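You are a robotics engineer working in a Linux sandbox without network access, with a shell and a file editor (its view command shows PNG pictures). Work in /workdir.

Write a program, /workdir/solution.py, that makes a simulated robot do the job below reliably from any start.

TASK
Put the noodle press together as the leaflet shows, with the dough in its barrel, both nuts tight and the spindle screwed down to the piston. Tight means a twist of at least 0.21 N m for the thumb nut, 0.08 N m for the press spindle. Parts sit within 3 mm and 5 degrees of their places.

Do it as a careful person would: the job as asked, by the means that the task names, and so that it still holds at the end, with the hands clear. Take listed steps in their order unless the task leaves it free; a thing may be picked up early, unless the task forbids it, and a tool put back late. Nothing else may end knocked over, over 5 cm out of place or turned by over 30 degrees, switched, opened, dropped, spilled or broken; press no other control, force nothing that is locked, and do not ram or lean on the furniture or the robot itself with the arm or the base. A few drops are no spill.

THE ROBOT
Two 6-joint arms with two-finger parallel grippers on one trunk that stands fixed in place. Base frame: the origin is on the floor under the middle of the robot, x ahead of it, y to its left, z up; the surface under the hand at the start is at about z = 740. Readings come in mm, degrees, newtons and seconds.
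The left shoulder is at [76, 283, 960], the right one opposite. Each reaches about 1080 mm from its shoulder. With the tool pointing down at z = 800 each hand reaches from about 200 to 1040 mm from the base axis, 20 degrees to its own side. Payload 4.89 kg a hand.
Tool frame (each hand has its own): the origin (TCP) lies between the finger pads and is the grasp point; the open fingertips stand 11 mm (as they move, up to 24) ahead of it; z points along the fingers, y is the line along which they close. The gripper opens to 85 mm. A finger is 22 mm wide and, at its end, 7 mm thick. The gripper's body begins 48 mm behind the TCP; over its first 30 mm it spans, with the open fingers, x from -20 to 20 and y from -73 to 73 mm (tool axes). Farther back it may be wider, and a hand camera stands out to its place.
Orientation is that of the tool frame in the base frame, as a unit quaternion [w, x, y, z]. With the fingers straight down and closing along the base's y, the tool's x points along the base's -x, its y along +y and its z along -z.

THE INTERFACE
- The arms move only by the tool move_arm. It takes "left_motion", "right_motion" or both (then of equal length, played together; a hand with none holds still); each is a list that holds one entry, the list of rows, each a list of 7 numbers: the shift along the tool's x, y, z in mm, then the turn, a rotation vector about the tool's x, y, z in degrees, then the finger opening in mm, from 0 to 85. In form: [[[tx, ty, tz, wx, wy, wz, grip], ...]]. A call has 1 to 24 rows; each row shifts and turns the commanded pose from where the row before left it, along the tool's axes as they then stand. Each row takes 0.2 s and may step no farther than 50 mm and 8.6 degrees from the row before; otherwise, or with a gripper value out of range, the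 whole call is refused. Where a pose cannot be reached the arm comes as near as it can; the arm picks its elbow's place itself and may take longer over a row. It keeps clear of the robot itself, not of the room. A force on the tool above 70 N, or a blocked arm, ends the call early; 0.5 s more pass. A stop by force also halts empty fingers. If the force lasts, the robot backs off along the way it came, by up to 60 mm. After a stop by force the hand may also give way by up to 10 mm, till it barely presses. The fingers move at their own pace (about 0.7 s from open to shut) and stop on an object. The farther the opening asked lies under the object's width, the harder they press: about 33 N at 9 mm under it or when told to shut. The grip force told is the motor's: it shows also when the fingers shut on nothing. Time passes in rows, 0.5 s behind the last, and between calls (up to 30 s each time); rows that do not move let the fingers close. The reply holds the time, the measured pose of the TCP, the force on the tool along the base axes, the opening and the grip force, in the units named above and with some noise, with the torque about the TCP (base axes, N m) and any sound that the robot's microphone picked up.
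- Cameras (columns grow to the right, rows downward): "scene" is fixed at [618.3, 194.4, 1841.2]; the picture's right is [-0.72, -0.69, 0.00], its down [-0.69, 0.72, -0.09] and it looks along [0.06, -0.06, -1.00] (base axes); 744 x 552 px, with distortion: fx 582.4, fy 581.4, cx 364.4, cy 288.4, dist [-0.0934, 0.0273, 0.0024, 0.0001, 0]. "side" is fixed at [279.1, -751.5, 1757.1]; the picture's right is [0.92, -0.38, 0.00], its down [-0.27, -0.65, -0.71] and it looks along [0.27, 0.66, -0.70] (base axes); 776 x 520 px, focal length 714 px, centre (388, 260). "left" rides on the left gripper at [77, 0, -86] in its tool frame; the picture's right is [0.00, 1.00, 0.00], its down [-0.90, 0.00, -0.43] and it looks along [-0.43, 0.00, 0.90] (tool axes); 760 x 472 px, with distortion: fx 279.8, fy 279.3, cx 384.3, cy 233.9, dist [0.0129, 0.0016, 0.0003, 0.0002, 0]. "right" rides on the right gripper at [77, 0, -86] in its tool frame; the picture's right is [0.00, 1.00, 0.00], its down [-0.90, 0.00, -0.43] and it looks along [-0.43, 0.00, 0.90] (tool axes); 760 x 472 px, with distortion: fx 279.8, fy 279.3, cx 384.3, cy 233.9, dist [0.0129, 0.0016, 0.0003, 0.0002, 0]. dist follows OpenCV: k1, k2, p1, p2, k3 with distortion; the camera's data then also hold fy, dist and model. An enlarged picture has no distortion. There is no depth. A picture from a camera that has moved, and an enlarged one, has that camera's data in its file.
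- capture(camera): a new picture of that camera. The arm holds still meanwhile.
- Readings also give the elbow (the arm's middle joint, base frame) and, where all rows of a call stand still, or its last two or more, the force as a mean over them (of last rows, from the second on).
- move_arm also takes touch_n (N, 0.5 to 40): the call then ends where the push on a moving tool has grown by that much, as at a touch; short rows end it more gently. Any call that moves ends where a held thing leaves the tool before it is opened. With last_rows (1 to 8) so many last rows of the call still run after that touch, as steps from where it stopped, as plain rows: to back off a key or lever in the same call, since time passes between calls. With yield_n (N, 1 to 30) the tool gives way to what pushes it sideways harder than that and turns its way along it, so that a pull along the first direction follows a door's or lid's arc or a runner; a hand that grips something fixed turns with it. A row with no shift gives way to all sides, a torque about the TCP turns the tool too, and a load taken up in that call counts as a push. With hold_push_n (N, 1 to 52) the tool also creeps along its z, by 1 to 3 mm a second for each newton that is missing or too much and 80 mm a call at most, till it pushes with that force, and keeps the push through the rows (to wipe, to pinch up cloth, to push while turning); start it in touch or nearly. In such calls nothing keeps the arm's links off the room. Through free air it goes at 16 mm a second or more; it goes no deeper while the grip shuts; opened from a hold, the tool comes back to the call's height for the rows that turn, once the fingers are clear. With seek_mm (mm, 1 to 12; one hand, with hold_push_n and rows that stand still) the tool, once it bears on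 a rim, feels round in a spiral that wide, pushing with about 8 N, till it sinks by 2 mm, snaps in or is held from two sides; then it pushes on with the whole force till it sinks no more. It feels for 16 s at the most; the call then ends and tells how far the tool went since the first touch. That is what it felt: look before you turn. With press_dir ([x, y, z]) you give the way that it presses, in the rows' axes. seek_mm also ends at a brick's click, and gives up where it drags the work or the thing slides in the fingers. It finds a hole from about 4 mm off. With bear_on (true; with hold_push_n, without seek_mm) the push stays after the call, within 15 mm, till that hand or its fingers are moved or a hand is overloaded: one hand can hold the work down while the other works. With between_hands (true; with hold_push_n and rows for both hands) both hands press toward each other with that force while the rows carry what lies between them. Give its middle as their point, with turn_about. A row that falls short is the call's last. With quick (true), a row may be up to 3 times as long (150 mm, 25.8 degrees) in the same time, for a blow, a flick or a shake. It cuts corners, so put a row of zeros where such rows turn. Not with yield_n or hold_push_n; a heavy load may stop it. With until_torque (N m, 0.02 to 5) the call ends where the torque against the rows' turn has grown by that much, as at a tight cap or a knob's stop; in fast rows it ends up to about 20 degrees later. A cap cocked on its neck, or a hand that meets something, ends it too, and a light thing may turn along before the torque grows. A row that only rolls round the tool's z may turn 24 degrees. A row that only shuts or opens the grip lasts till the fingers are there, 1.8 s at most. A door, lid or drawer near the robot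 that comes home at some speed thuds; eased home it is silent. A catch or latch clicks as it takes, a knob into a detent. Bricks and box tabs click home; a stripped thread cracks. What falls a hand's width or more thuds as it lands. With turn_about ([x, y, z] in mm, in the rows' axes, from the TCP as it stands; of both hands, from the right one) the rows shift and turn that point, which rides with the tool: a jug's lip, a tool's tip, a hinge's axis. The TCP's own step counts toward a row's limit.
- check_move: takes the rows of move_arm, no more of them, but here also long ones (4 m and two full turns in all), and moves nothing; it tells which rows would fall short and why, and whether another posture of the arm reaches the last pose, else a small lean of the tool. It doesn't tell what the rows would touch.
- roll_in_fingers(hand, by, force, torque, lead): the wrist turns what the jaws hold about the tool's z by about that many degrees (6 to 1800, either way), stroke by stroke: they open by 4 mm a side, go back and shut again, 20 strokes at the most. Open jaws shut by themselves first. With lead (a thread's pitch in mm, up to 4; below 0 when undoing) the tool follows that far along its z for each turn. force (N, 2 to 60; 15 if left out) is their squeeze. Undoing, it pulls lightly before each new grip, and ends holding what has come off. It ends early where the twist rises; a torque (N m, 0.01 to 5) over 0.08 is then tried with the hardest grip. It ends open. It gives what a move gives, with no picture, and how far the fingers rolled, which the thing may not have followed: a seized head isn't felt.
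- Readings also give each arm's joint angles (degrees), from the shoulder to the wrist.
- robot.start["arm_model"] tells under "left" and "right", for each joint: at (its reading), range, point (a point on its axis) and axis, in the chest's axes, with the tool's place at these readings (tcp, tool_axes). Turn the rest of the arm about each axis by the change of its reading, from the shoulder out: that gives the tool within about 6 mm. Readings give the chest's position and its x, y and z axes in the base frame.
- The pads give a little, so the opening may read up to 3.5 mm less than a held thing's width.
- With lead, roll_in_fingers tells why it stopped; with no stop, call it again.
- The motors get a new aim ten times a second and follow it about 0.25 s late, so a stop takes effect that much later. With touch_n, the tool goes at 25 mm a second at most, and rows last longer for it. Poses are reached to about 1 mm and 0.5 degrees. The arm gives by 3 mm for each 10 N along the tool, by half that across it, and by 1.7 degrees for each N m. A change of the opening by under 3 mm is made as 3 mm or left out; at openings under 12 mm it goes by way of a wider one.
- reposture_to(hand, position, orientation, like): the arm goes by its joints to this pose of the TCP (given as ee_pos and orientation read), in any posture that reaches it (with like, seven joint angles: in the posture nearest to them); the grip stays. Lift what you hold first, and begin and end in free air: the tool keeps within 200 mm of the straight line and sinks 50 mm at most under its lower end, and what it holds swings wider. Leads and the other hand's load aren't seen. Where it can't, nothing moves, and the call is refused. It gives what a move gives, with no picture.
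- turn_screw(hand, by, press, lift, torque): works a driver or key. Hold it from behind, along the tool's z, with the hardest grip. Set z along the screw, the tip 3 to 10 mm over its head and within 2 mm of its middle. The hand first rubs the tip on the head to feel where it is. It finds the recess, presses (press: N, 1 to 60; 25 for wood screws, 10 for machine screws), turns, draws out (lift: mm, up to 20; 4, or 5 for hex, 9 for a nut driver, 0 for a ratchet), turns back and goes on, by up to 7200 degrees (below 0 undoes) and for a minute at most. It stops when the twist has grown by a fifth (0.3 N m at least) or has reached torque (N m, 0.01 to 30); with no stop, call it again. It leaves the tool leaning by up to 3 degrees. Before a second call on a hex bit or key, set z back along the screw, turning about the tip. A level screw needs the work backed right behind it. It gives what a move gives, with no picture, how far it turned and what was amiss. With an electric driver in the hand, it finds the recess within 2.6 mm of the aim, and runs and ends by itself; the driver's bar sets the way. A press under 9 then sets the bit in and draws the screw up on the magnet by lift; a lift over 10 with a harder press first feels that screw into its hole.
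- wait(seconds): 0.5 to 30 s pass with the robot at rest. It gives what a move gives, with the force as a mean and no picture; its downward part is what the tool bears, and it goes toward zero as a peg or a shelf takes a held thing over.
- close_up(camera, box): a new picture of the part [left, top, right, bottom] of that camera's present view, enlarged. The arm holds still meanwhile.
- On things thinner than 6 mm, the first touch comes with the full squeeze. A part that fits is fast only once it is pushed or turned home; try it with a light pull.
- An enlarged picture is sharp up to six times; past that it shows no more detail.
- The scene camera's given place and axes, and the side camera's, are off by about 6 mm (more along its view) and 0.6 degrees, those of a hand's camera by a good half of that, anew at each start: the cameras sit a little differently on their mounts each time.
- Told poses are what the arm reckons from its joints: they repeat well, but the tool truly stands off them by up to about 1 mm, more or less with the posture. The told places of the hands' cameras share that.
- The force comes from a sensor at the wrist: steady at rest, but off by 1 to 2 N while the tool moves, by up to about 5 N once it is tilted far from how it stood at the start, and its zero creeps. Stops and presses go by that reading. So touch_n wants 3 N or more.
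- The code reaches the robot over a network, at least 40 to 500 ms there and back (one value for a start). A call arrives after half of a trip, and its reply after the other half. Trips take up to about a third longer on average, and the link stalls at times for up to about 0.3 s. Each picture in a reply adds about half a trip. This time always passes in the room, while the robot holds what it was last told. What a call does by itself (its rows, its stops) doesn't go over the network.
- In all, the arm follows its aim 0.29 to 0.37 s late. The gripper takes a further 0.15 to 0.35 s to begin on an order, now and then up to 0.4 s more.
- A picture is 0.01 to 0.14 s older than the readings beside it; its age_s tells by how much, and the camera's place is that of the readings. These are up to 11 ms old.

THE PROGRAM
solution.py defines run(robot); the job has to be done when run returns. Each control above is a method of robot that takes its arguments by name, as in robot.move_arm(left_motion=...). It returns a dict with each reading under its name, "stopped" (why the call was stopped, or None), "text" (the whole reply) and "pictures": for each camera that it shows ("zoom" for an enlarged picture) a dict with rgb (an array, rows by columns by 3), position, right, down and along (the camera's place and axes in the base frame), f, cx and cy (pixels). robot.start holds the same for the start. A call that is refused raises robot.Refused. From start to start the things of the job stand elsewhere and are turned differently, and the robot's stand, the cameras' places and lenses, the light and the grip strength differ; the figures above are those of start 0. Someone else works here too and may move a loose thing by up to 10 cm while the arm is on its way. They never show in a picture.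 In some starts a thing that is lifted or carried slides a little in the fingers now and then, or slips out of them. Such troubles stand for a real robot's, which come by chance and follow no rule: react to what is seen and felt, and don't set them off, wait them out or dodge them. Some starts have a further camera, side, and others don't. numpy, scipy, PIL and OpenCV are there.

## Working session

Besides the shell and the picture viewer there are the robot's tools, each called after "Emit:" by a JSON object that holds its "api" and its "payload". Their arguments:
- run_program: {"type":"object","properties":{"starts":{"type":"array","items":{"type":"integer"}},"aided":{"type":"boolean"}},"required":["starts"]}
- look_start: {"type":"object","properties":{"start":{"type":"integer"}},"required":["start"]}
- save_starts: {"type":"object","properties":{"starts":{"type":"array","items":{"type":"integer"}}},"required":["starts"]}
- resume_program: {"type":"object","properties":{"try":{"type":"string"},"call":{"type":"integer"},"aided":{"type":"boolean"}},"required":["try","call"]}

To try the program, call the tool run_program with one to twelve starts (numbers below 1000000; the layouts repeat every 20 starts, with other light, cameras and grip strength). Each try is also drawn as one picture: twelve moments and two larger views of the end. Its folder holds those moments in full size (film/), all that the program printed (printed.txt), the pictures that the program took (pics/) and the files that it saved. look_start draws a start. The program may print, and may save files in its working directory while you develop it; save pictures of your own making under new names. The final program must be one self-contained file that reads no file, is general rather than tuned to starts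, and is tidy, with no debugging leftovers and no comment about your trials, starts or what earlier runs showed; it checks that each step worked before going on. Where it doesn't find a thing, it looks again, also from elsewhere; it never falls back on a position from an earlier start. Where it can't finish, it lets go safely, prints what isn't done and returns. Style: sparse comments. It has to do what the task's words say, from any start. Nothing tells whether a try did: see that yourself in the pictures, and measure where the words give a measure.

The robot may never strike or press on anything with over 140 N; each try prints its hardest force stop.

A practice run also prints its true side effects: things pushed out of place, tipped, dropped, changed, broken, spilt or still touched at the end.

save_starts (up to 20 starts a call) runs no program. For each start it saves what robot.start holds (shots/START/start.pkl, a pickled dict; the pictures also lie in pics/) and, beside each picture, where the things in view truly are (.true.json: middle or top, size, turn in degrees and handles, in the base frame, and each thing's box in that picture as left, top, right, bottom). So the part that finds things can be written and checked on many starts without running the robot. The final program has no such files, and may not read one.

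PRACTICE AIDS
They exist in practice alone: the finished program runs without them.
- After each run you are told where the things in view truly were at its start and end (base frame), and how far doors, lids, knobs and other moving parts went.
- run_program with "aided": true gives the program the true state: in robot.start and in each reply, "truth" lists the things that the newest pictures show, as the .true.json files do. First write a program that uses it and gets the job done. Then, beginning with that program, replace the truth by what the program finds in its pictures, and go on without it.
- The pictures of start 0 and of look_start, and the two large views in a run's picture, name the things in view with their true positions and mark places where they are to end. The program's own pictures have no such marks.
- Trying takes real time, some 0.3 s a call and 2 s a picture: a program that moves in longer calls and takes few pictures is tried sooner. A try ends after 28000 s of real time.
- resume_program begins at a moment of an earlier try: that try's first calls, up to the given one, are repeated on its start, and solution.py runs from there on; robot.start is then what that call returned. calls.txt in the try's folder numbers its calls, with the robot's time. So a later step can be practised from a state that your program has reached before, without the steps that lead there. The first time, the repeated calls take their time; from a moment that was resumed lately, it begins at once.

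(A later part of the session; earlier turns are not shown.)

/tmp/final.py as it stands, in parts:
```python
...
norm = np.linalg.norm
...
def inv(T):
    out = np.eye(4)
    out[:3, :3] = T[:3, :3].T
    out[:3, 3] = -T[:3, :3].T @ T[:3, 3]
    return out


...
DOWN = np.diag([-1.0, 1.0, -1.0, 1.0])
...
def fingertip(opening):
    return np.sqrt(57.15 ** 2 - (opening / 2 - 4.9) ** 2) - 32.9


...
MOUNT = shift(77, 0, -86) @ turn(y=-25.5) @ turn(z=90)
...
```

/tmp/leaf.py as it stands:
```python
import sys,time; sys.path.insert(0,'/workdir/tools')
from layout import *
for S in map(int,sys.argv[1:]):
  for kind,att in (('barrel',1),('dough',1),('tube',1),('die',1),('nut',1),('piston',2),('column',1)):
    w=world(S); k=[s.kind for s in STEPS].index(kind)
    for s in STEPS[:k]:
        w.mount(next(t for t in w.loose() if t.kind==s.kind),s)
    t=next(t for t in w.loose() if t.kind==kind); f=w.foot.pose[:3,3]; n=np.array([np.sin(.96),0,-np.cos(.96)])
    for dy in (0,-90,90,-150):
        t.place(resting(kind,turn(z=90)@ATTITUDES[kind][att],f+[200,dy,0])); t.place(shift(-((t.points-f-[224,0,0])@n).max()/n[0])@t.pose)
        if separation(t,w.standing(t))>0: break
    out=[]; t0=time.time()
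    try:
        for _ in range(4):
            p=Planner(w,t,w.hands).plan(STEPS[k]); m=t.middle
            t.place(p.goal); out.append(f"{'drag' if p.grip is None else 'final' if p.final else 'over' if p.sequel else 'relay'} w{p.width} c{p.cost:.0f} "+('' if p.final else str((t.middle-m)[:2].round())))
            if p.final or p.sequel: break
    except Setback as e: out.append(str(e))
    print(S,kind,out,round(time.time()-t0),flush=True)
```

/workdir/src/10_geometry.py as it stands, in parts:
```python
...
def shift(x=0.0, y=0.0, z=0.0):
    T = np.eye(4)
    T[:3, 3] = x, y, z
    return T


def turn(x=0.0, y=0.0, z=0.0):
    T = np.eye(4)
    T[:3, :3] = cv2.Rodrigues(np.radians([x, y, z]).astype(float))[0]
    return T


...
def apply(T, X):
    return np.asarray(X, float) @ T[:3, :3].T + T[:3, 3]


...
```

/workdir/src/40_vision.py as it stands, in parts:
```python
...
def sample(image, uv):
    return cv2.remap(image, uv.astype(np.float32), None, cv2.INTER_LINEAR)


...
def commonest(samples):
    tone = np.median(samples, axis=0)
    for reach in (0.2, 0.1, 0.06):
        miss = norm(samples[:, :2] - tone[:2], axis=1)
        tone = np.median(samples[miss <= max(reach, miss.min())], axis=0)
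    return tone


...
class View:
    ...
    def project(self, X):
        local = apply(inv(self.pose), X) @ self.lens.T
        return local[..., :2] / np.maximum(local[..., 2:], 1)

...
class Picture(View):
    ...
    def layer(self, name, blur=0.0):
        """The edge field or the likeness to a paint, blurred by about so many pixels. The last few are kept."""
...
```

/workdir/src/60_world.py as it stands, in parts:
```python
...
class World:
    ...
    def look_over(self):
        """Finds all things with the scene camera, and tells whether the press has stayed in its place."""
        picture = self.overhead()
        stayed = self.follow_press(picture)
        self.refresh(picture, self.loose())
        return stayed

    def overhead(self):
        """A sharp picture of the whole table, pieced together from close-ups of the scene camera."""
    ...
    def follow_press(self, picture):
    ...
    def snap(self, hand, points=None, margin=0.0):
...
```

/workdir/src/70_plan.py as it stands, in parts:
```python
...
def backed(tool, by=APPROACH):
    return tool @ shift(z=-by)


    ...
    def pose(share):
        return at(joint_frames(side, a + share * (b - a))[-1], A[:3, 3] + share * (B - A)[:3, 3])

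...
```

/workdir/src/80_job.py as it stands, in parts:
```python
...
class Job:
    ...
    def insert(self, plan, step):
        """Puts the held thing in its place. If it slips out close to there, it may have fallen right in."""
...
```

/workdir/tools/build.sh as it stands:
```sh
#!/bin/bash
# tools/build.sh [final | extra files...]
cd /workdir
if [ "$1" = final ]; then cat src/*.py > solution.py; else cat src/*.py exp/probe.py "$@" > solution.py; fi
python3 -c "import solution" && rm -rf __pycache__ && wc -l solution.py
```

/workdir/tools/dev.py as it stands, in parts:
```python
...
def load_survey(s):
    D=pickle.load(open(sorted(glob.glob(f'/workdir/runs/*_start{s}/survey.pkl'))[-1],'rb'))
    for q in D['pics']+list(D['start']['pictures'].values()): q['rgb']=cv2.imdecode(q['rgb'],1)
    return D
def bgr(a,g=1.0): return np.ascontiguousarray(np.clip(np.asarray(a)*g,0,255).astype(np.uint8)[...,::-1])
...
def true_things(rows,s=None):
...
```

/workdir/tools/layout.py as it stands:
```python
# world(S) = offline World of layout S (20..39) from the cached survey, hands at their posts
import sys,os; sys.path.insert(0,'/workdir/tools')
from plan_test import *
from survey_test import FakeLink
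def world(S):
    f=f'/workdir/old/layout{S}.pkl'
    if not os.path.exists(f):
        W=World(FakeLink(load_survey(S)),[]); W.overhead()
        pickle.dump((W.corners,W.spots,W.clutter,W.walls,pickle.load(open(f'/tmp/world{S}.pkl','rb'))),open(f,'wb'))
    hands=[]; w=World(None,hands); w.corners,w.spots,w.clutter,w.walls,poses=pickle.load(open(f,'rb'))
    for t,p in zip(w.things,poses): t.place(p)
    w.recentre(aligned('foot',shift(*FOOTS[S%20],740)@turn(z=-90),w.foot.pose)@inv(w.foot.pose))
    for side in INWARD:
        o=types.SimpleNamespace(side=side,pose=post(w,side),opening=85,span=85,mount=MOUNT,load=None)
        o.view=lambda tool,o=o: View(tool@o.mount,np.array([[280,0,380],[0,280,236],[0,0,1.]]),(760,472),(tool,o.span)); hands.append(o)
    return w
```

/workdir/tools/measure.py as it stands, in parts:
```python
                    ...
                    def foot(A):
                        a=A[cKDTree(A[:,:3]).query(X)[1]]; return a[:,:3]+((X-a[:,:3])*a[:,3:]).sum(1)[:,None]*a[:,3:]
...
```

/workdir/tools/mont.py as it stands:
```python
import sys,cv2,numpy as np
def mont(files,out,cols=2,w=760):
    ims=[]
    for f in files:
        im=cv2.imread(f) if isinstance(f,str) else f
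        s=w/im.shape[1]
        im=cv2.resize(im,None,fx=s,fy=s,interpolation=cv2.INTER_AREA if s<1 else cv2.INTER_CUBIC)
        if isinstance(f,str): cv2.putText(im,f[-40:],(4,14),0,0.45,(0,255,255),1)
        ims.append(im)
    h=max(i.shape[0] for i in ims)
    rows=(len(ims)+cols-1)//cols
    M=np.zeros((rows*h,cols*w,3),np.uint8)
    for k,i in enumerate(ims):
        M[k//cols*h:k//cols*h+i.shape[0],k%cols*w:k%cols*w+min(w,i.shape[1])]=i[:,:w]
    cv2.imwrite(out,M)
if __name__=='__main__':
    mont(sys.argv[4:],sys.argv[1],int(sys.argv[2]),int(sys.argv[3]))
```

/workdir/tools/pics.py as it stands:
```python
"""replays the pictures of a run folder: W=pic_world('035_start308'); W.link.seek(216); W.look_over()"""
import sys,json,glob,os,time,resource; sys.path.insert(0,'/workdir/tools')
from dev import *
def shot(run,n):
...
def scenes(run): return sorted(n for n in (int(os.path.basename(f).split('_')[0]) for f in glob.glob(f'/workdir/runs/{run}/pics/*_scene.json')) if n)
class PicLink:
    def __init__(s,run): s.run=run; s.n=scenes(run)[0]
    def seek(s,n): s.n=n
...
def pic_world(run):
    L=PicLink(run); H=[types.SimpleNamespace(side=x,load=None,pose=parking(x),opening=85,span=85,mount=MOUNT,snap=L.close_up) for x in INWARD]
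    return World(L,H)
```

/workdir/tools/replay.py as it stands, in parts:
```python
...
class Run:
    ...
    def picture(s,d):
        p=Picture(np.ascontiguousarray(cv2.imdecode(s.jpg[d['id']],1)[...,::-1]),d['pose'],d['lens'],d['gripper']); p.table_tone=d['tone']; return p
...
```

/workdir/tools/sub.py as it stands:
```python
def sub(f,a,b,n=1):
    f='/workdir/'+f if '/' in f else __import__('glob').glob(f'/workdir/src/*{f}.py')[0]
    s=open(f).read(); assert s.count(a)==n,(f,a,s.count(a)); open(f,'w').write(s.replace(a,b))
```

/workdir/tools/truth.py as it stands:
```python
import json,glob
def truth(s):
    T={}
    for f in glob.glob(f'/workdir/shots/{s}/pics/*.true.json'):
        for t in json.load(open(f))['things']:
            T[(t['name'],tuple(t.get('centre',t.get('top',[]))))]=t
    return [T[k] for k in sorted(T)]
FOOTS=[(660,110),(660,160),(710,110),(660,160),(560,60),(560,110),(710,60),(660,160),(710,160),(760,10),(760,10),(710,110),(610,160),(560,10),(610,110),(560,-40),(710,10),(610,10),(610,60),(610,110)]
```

```bash
cd /workdir; python3 - <<'E'
import sys; sys.path.insert(0,'tools')
from sub import sub
sub('plan','''        tools = [shift(*top) @ turn(*slant) @ turn(z=yaw) @ backed(DOWN, fingertip(0) + norm(slant) / 6)
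                 for slant in ((0, 0), (0, -30), (30, 0)) for yaw in range(0, 360, 30)]
''','''        tools = [shift(*top) @ turn(z=toward) @ turn(y=-slant) @ turn(z=yaw) @ backed(DOWN, fingertip(0) + slant / 6)
                 for slant, toward in ((0, 0), *itertools.product((15, 30, 45), range(-90, 91, 30)))
                 for yaw in range(0, 360, 30)]
''')
sub('plan','''                  for hand in self.hands for tool in tools]
''','''                  for hand in self.hands for tool in tools]
        starts = sorted((start for start in starts if start[0] < np.inf), key=lambda start: start[0])[:40]
''')
sub('plan','''                for cost, hand, tool in sorted(starts, key=lambda start: start[0]):
                    if cost < np.inf and self.crowding''','''                for cost, hand, tool in starts:
                    if self.crowding''')
E
export OMP_NUM_THREADS=1; (timeout 500 python3 /tmp/leaf.py 28 22 & timeout 500 python3 /tmp/leaf.py 29 30; wait) 2>&1 | cut -c1-150 | sort
```

```text
22 barrel ['drag wNone c-13 [-53. -53.]', 'final w44 c14 '] 9
22 column ['the fingers cannot get at it'] 2
22 die ['drag wNone c-13 [-65. -38.]', 'relay w54 c10 [-285.  -95.]', 'final w54 c6 '] 14
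22 dough ['the fingers cannot get at it'] 12
22 nut ['the fingers cannot get at it'] 1
22 piston ['drag wNone c-8 [-65. -38.]', 'final w37 c16 '] 2
22 tube ['the fingers cannot get at it'] 2
28 barrel ['final w44 c15 '] 0
28 column ['drag wNone c-13 [-48.  13.]', 'final w18 c11 '] 3
28 die ['final w54 c19 '] 1
28 dough ['relay w50 c15 [-345. -218.]', 'final w33 c11 '] 10
28 nut ['drag wNone c-13 [-72. -19.]', 'final w30 c11 '] 3
28 piston ['final w37 c22 '] 0
28 tube ['drag wNone c-13 [-72. -19.]', 'final w22 c10 '] 5
29 barrel ['drag wNone c-12 [-75.   0.]', 'final w44 c10 '] 8
29 column ['drag wNone c-11 [-65.  37.]', 'final w18 c12 '] 3
29 die ['drag wNone c-12 [-75.   0.]', 'relay w54 c8 [-289.  -31.]', 'final w54 c7 '] 14
29 dough ['drag wNone c-11 [-75.   0.]', 'final w33 c12 '] 14
29 nut ['drag wNone c-11 [-75.   0.]', 'final w30 c11 '] 2
29 piston ['drag wNone c-12 [-75.   0.]', 'final w37 c15 '] 2
29 tube ['drag wNone c-10 [-75.   0.]', 'final w22 c10 '] 4
30 barrel ['the fingers cannot get at it'] 7
30 column ['the fingers cannot get at it'] 2
30 die ['the fingers cannot get at it'] 1
30 dough ['the fingers cannot get at it'] 11
30 nut ['the fingers cannot get at it'] 1
30 piston ['the fingers cannot get at it'] 1
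30 tube ['the fingers cannot get at it'] 1
```

```bash
cd /workdir; cat > /tmp/leaf3.py <<'E'
import sys,time; sys.path.insert(0,'/workdir/tools')
from layout import *
n=np.array([np.sin(.96),0,-np.cos(.96)])
for S in range(20,40):
    w=world(S); f=w.foot.pose[:3,3]; C=w.clutter-f; C=C[(abs(C[:,1])<150)&(C[:,2]<60)]
    A=np.linalg.lstsq(np.c_[np.ones(len(C)),C[:,1:]],C[:,0],rcond=None)[0]
    tr=[(np.round(np.array(t['centre'])-f).tolist(),t['yaw']) for t in (truth(S-20).values() if isinstance(truth(S-20),dict) else truth(S-20)) if 'leaflet' in t['name']][:1]
    print(S,round(A[0]),round(np.degrees(A[1]),1),tr,end=' | ')
E
OMP_NUM_THREADS=1 python3 /tmp/leaf3.py
```

```text
20 226 1.0 [] | 21 212 0.4 [] | 22 192 4.2 [] | 23 193 -0.1 [] | 24 227 0.5 [] | 25 215 3.3 [] | 26 177 -0.3 [] | 27 195 -4.7 [] | 28 226 0.1 [] | 29 213 -1.2 [] | 30 133 -0.5 [] | 31 214 -0.2 [] | 32 203 -3.5 [] | 33 135 -3.1 [] | 34 221 -0.5 [] | 35 216 -3.4 [] | 36 226 -0.3 [] | 37 190 7.5 [] | 38 213 -0.3 [] | 39 198 0.8 [] | 
```

```bash
cd /workdir; cat > /tmp/leaf3.py <<'E'
import sys,time; sys.path.insert(0,'/workdir/tools')
from pics import *
ims=[]
for run in [f'035_start{s}' for s in range(300,312)]+['034_start13']:
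    w=pic_world(run); P=w.overhead(); w.follow_press(P); f=w.foot.pose[:3,3]; C=w.clutter-f; C=C[(abs(C[:,1])<150)&(C[:,2]<60)]
    A=np.linalg.lstsq(np.c_[np.ones(len(C)),C[:,1:]],C[:,0],rcond=None)[0]
    print(run[-3:],round(A[0]),round(np.degrees(A[1]),1),end=' | ')
    if run[-3:] in('302','306','310','t13'):
        im=bgr(P.rgb,1.2); im[P.backdrop>0]=im[P.backdrop>0]*[.6,1,.6]
        for u in P.project(C[C[:,2]<5]+f): cv2.circle(im,tuple(u.astype(int)),4,(0,0,255),-1)
        ims.append(im)
mont(ims,'/workdir/view/a.png',2,620)
E
OMP_NUM_THREADS=1 python3 /tmp/leaf3.py
```

```text
300 223 -0.0 | 301 215 0.0 | Traceback (most recent call last):
  File "/tmp/leaf3.py", line 5, in <module>
    w=pic_world(run); P=w.overhead(); w.follow_press(P); f=w.foot.pose[:3,3]; C=w.clutter-f; C=C[(abs(C[:,1])<150)&(C[:,2]<60)]
                                      ~~~~~~~~~~~~~~^^^
  File "/workdir/src/60_world.py", line 180, in follow_press
    raise Setback("the foot of the press is not in sight")
dev.Setback: the foot of the press is not in sight
```

View /workdir/view/a.png

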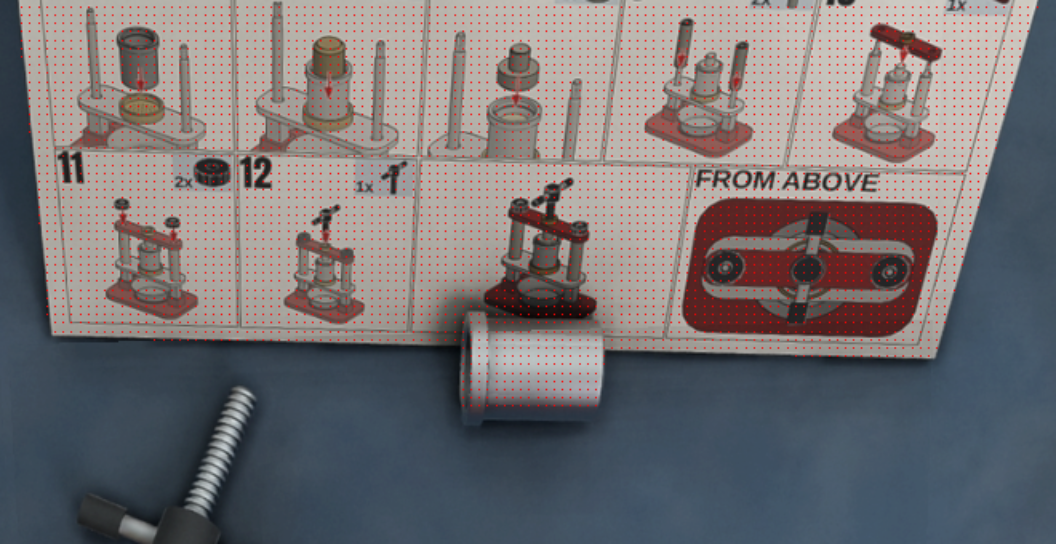

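```bash
cd /workdir; ls runs/035_start302/pics | grep png | head -24 | tr '\n' ' '; sed -i 's/w.follow_press(P); f=w.foot.pose\[:3,3\]/f=np.array([*FOOTS[int(run.split("start")[1])%20],740.])/' /tmp/leaf3.py; OMP_NUM_THREADS=1 python3 /tmp/leaf3.py
```

```text
000_left.png 000_right.png 000_scene.png 000_side.png 002_left.png 003_right.png 009_scene.png 010_left.png 011_right.png 012_zoom.png 013_zoom.png 014_zoom.png 015_zoom.png 016_zoom.png 017_zoom.png 018_zoom.png 019_zoom.png 020_zoom.png 023_zoom.png 027_zoom.png 030_zoom.png 034_zoom.png 038_zoom.png 041_zoom.png 300 240 0.0 | 301 216 0.0 | 302 0 0.0 | Traceback (most recent call last):
  File "/tmp/leaf3.py", line 5, in <module>
    w=pic_world(run); P=w.overhead(); f=np.array([*FOOTS[int(run.split("start")[1])%20],740.]); C=w.clutter-f; C=C[(abs(C[:,1])<150)&(C[:,2]<60)]
                        ~~~~~~~~~~^^
  File "/workdir/src/60_world.py", line 132, in overhead
    tile, inside = warped(self.link.close_up("scene", wide.size, low - 5, high + 5), view)
                          ~~~~~~~~~~~~~~~~~~^^^^^^^^^^^^^^^^^^^^^^^^^^^^^^^^^^^^^^^
  File "/workdir/tools/pics.py", line 11, in close_up
    def close_up(s,*a): return developed(s.call())
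                                         ~~~~~~^^
  File "/workdir/tools/pics.py", line 10, in call
    def call(s,*a,**k): s.n+=1; return shot(s.run,s.n-1)
                                       ~~~~^^^^^^^^^^^^^
  File "/workdir/tools/pics.py", line 5, in shot
    f,=glob.glob(f'/workdir/runs/{run}/pics/{n:03d}_*.json'); d=json.load(open(f)); d['rgb']=np.ascontiguousarray(cv2.imread(f[:-4]+'png')[...,::-1]); return {'pictures':{'a':d}}
    ^^
ValueError: not enough values to unpack (expected 1, got 0)
```

View /workdir/view/a.png

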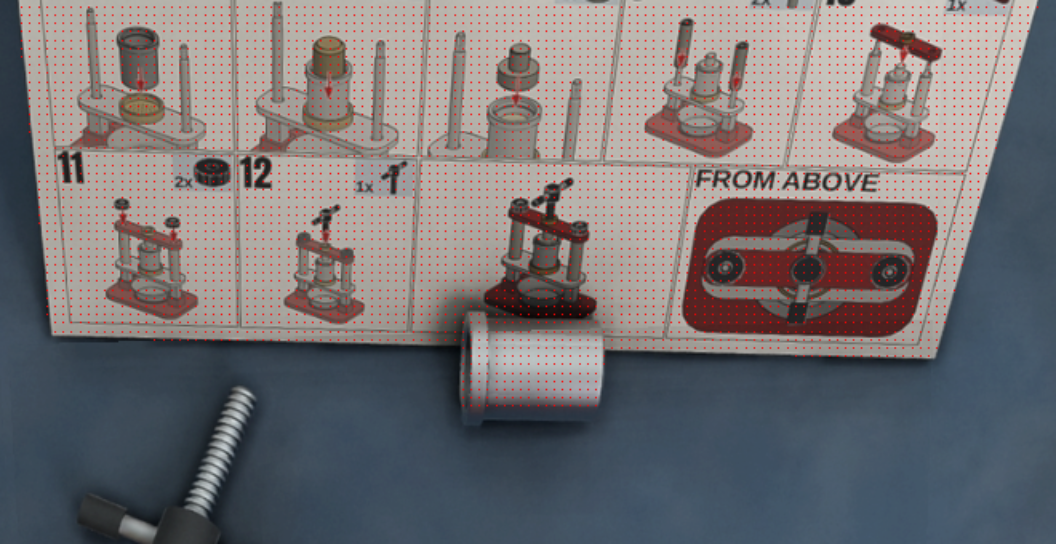

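```bash
cd /workdir; ls runs/035_start303/pics | grep png | head -18 | tr '\n' ' '; python3 - <<'E'
s=open('tools/pics.py').read()
s=s.replace("snap=L.close_up)","snap=L.snap)").replace("def pic_world","""    def snap(s):
        p=s.close_up(); p.gripper=(p.pose@inv(MOUNT),85); return p
def pic_world""").replace("def call(s,*a,**k): s.n+=1; return shot(s.run,s.n-1)","""def call(s,*a,**k):
        while not glob.glob(f'/workdir/runs/{s.run}/pics/{s.n:03d}_*.json') and s.n<3000: s.n+=1
        s.n+=1; return shot(s.run,s.n-1)""")
open('tools/pics.py','w').write(s)
E
rm view/a.png; OMP_NUM_THREADS=1 python3 /tmp/leaf3.py
```

```text
000_left.png 000_right.png 000_scene.png 000_side.png 002_left.png 003_right.png 009_scene.png 010_left.png 011_right.png 012_zoom.png 013_zoom.png 014_zoom.png 015_zoom.png 016_zoom.png 017_zoom.png 019_zoom.png 020_zoom.png 021_zoom.png 300 240 0.0 | 301 216 0.0 | 302 180 3.6 | 303 195 -1.8 | 304 232 1.9 | 305 205 4.9 | 306 178 1.8 | 307 183 -3.5 | 308 230 0.0 | 309 240 -2.0 | 310 140 -0.0 | 311 211 -1.8 | t13 136 -3.5 | 
```

View /workdir/view/a.png

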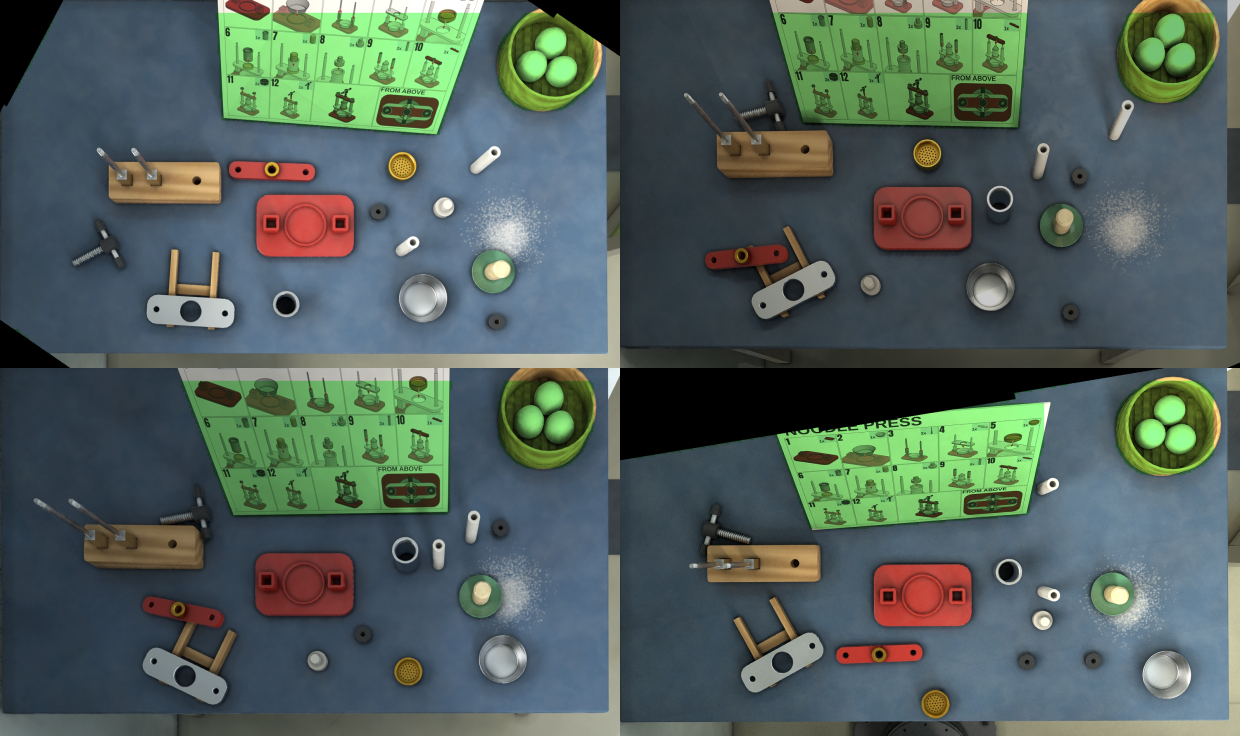

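```bash
cd /workdir; cat > tools/survey2.py <<'E'
import sys,time,re; sys.path.insert(0,'/workdir/tools')
from pics import *
import dev
C=dev.commonest; SH=[]
def cm(s):
    t=C(s); SH.append(round(float((norm(s[:,:2]-t[:2],axis=1)<.08).mean()),2)); return t
dev.commonest=cm
for run in sys.argv[1:]:
    SH.clear(); s=int(run.split('start')[1])%20; W=pic_world(run); t0=time.process_time(); W.look_over()
    th=true_things(load_survey(20+s)['truth'],s); off=W.foot.pose[:3,3]-[*FOOTS[s],740]; out=[]
    for t in W.things:
        if t.pose is None: out.append(t.kind+' NONE'); continue
        e=min([norm(t.middle-off-apply(u.pose,u.shape.middle)) for u in th if u.kind==t.kind]+[999])
        if 999>e>10: out.append(f'{t.kind} E{e:.0f}')
    print(run,SH[:3],(W.corners.mean(0)-W.foot.pose[:3,3])[:2].round(),out,round(time.process_time()-t0),flush=True)
E
export OMP_NUM_THREADS=1; python3 tools/survey2.py 035_start30{0,1,2,3,4,5} 034_start13 034_start43 & python3 tools/survey2.py 035_start30{6,7,8,9} 035_start31{0,1} 034_start210 034_start201; wait
```

```text
035_start300 [0.7, 0.52, 0.69] [67.  3.] [] 19
035_start306 [0.64, 0.49, 0.65] [86.  1.] ['bar E10'] 21
035_start301 [0.73, 0.49, 0.7] [91.  4.] [] 18
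035_start307 [0.73, 0.43, 0.61] [96. -2.] [] 23
035_start302 [0.61, 0.53, 0.51] [99.  5.] [] 17
035_start308 [0.7, 0.48, 0.68] [87.  4.] [] 18
035_start303 [0.68, 0.03, 0.65] [103.   5.] [] 20
035_start309 [0.69, 0.65, 0.91] [56.  3.] [] 24
035_start304 [0.71, 0.5, 0.73] [85.  3.] [] 19
035_start310 [0.63, 0.57, 0.79] [82.  6.] ['bar E10'] 25
035_start305 [0.69, 0.53, 0.76] [101.   4.] [] 25
035_start311 [0.66, 0.17, 0.52] [101.   4.] [] 21
034_start13 [0.47, 0.13, 0.59] [100.  -0.] [] 19
034_start210 [0.65, 0.56, 0.79] [98.  7.] [] 20
034_start43 [0.71, 0.45, 0.7] [81.  4.] [] 21
034_start201 [0.72, 0.5, 0.69] [92.  3.] [] 19
```

```bash
cd /workdir; python3 - <<'E'
import sys; sys.path.insert(0,'tools')
from sub import sub
sub('vision','''def commonest(samples):
    tone = np.median(samples, axis=0)
    for reach in (0.2, 0.1, 0.06):''','''def commonest(samples):
    """The table's tone: the commonest among the bluer ones."""
    tone = np.percentile(samples, [25, 75, 50], axis=0).diagonal()
    for reach in (0.12, 0.1, 0.06):''')
sub('world','''        votes += shown * (sample(picture.layer("table"), uv) - 0.5)
''','''        votes += shown * (sample(picture.layer("table"), uv) - 0.5) * (1 if picture.gripper else 4)
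''')
E
export OMP_NUM_THREADS=1; python3 tools/survey2.py 035_start30{0,1,2,3,4,5} 034_start13 034_start43 & python3 tools/survey2.py 035_start30{6,7,8,9} 035_start31{0,1} 034_start210 034_start201; wait
```

```text
035_start300 [0.7, 0.52, 0.69] [95.  3.] [] 18
035_start306 [0.64, 0.49, 0.65] [94.  1.] [] 22
035_start301 [0.73, 0.49, 0.7] [99.  4.] [] 20
035_start307 [0.73, 0.43, 0.61] [96. -2.] [] 24
035_start302 [0.61, 0.53, 0.51] [99.  5.] [] 19
035_start308 [0.7, 0.48, 0.68] [99.  4.] [] 20
035_start303 [0.68, 0.44, 0.65] [103.   0.] [] 21
035_start309 [0.69, 0.65, 0.91] [96.  3.] [] 26
035_start304 [0.71, 0.5, 0.73] [97.  3.] [] 19
035_start310 [0.63, 0.57, 0.79] [98.  6.] ['bar E10'] 25
035_start305 [0.69, 0.53, 0.76] [101.   0.] [] 25
035_start311 [0.66, 0.35, 0.52] [101.   4.] [] 22
034_start13 [0.47, 0.42, 0.59] [100.  -0.] [] 19
034_start210 [0.65, 0.56, 0.79] [102.   7.] [] 24
034_start43 [0.71, 0.45, 0.7] [101.   4.] [] 20
034_start201 [0.72, 0.5, 0.69] [96.  3.] [] 19
```

```bash
cd /workdir; tools/build.sh exp/inject.py
```

```text
2071 solution.py
```

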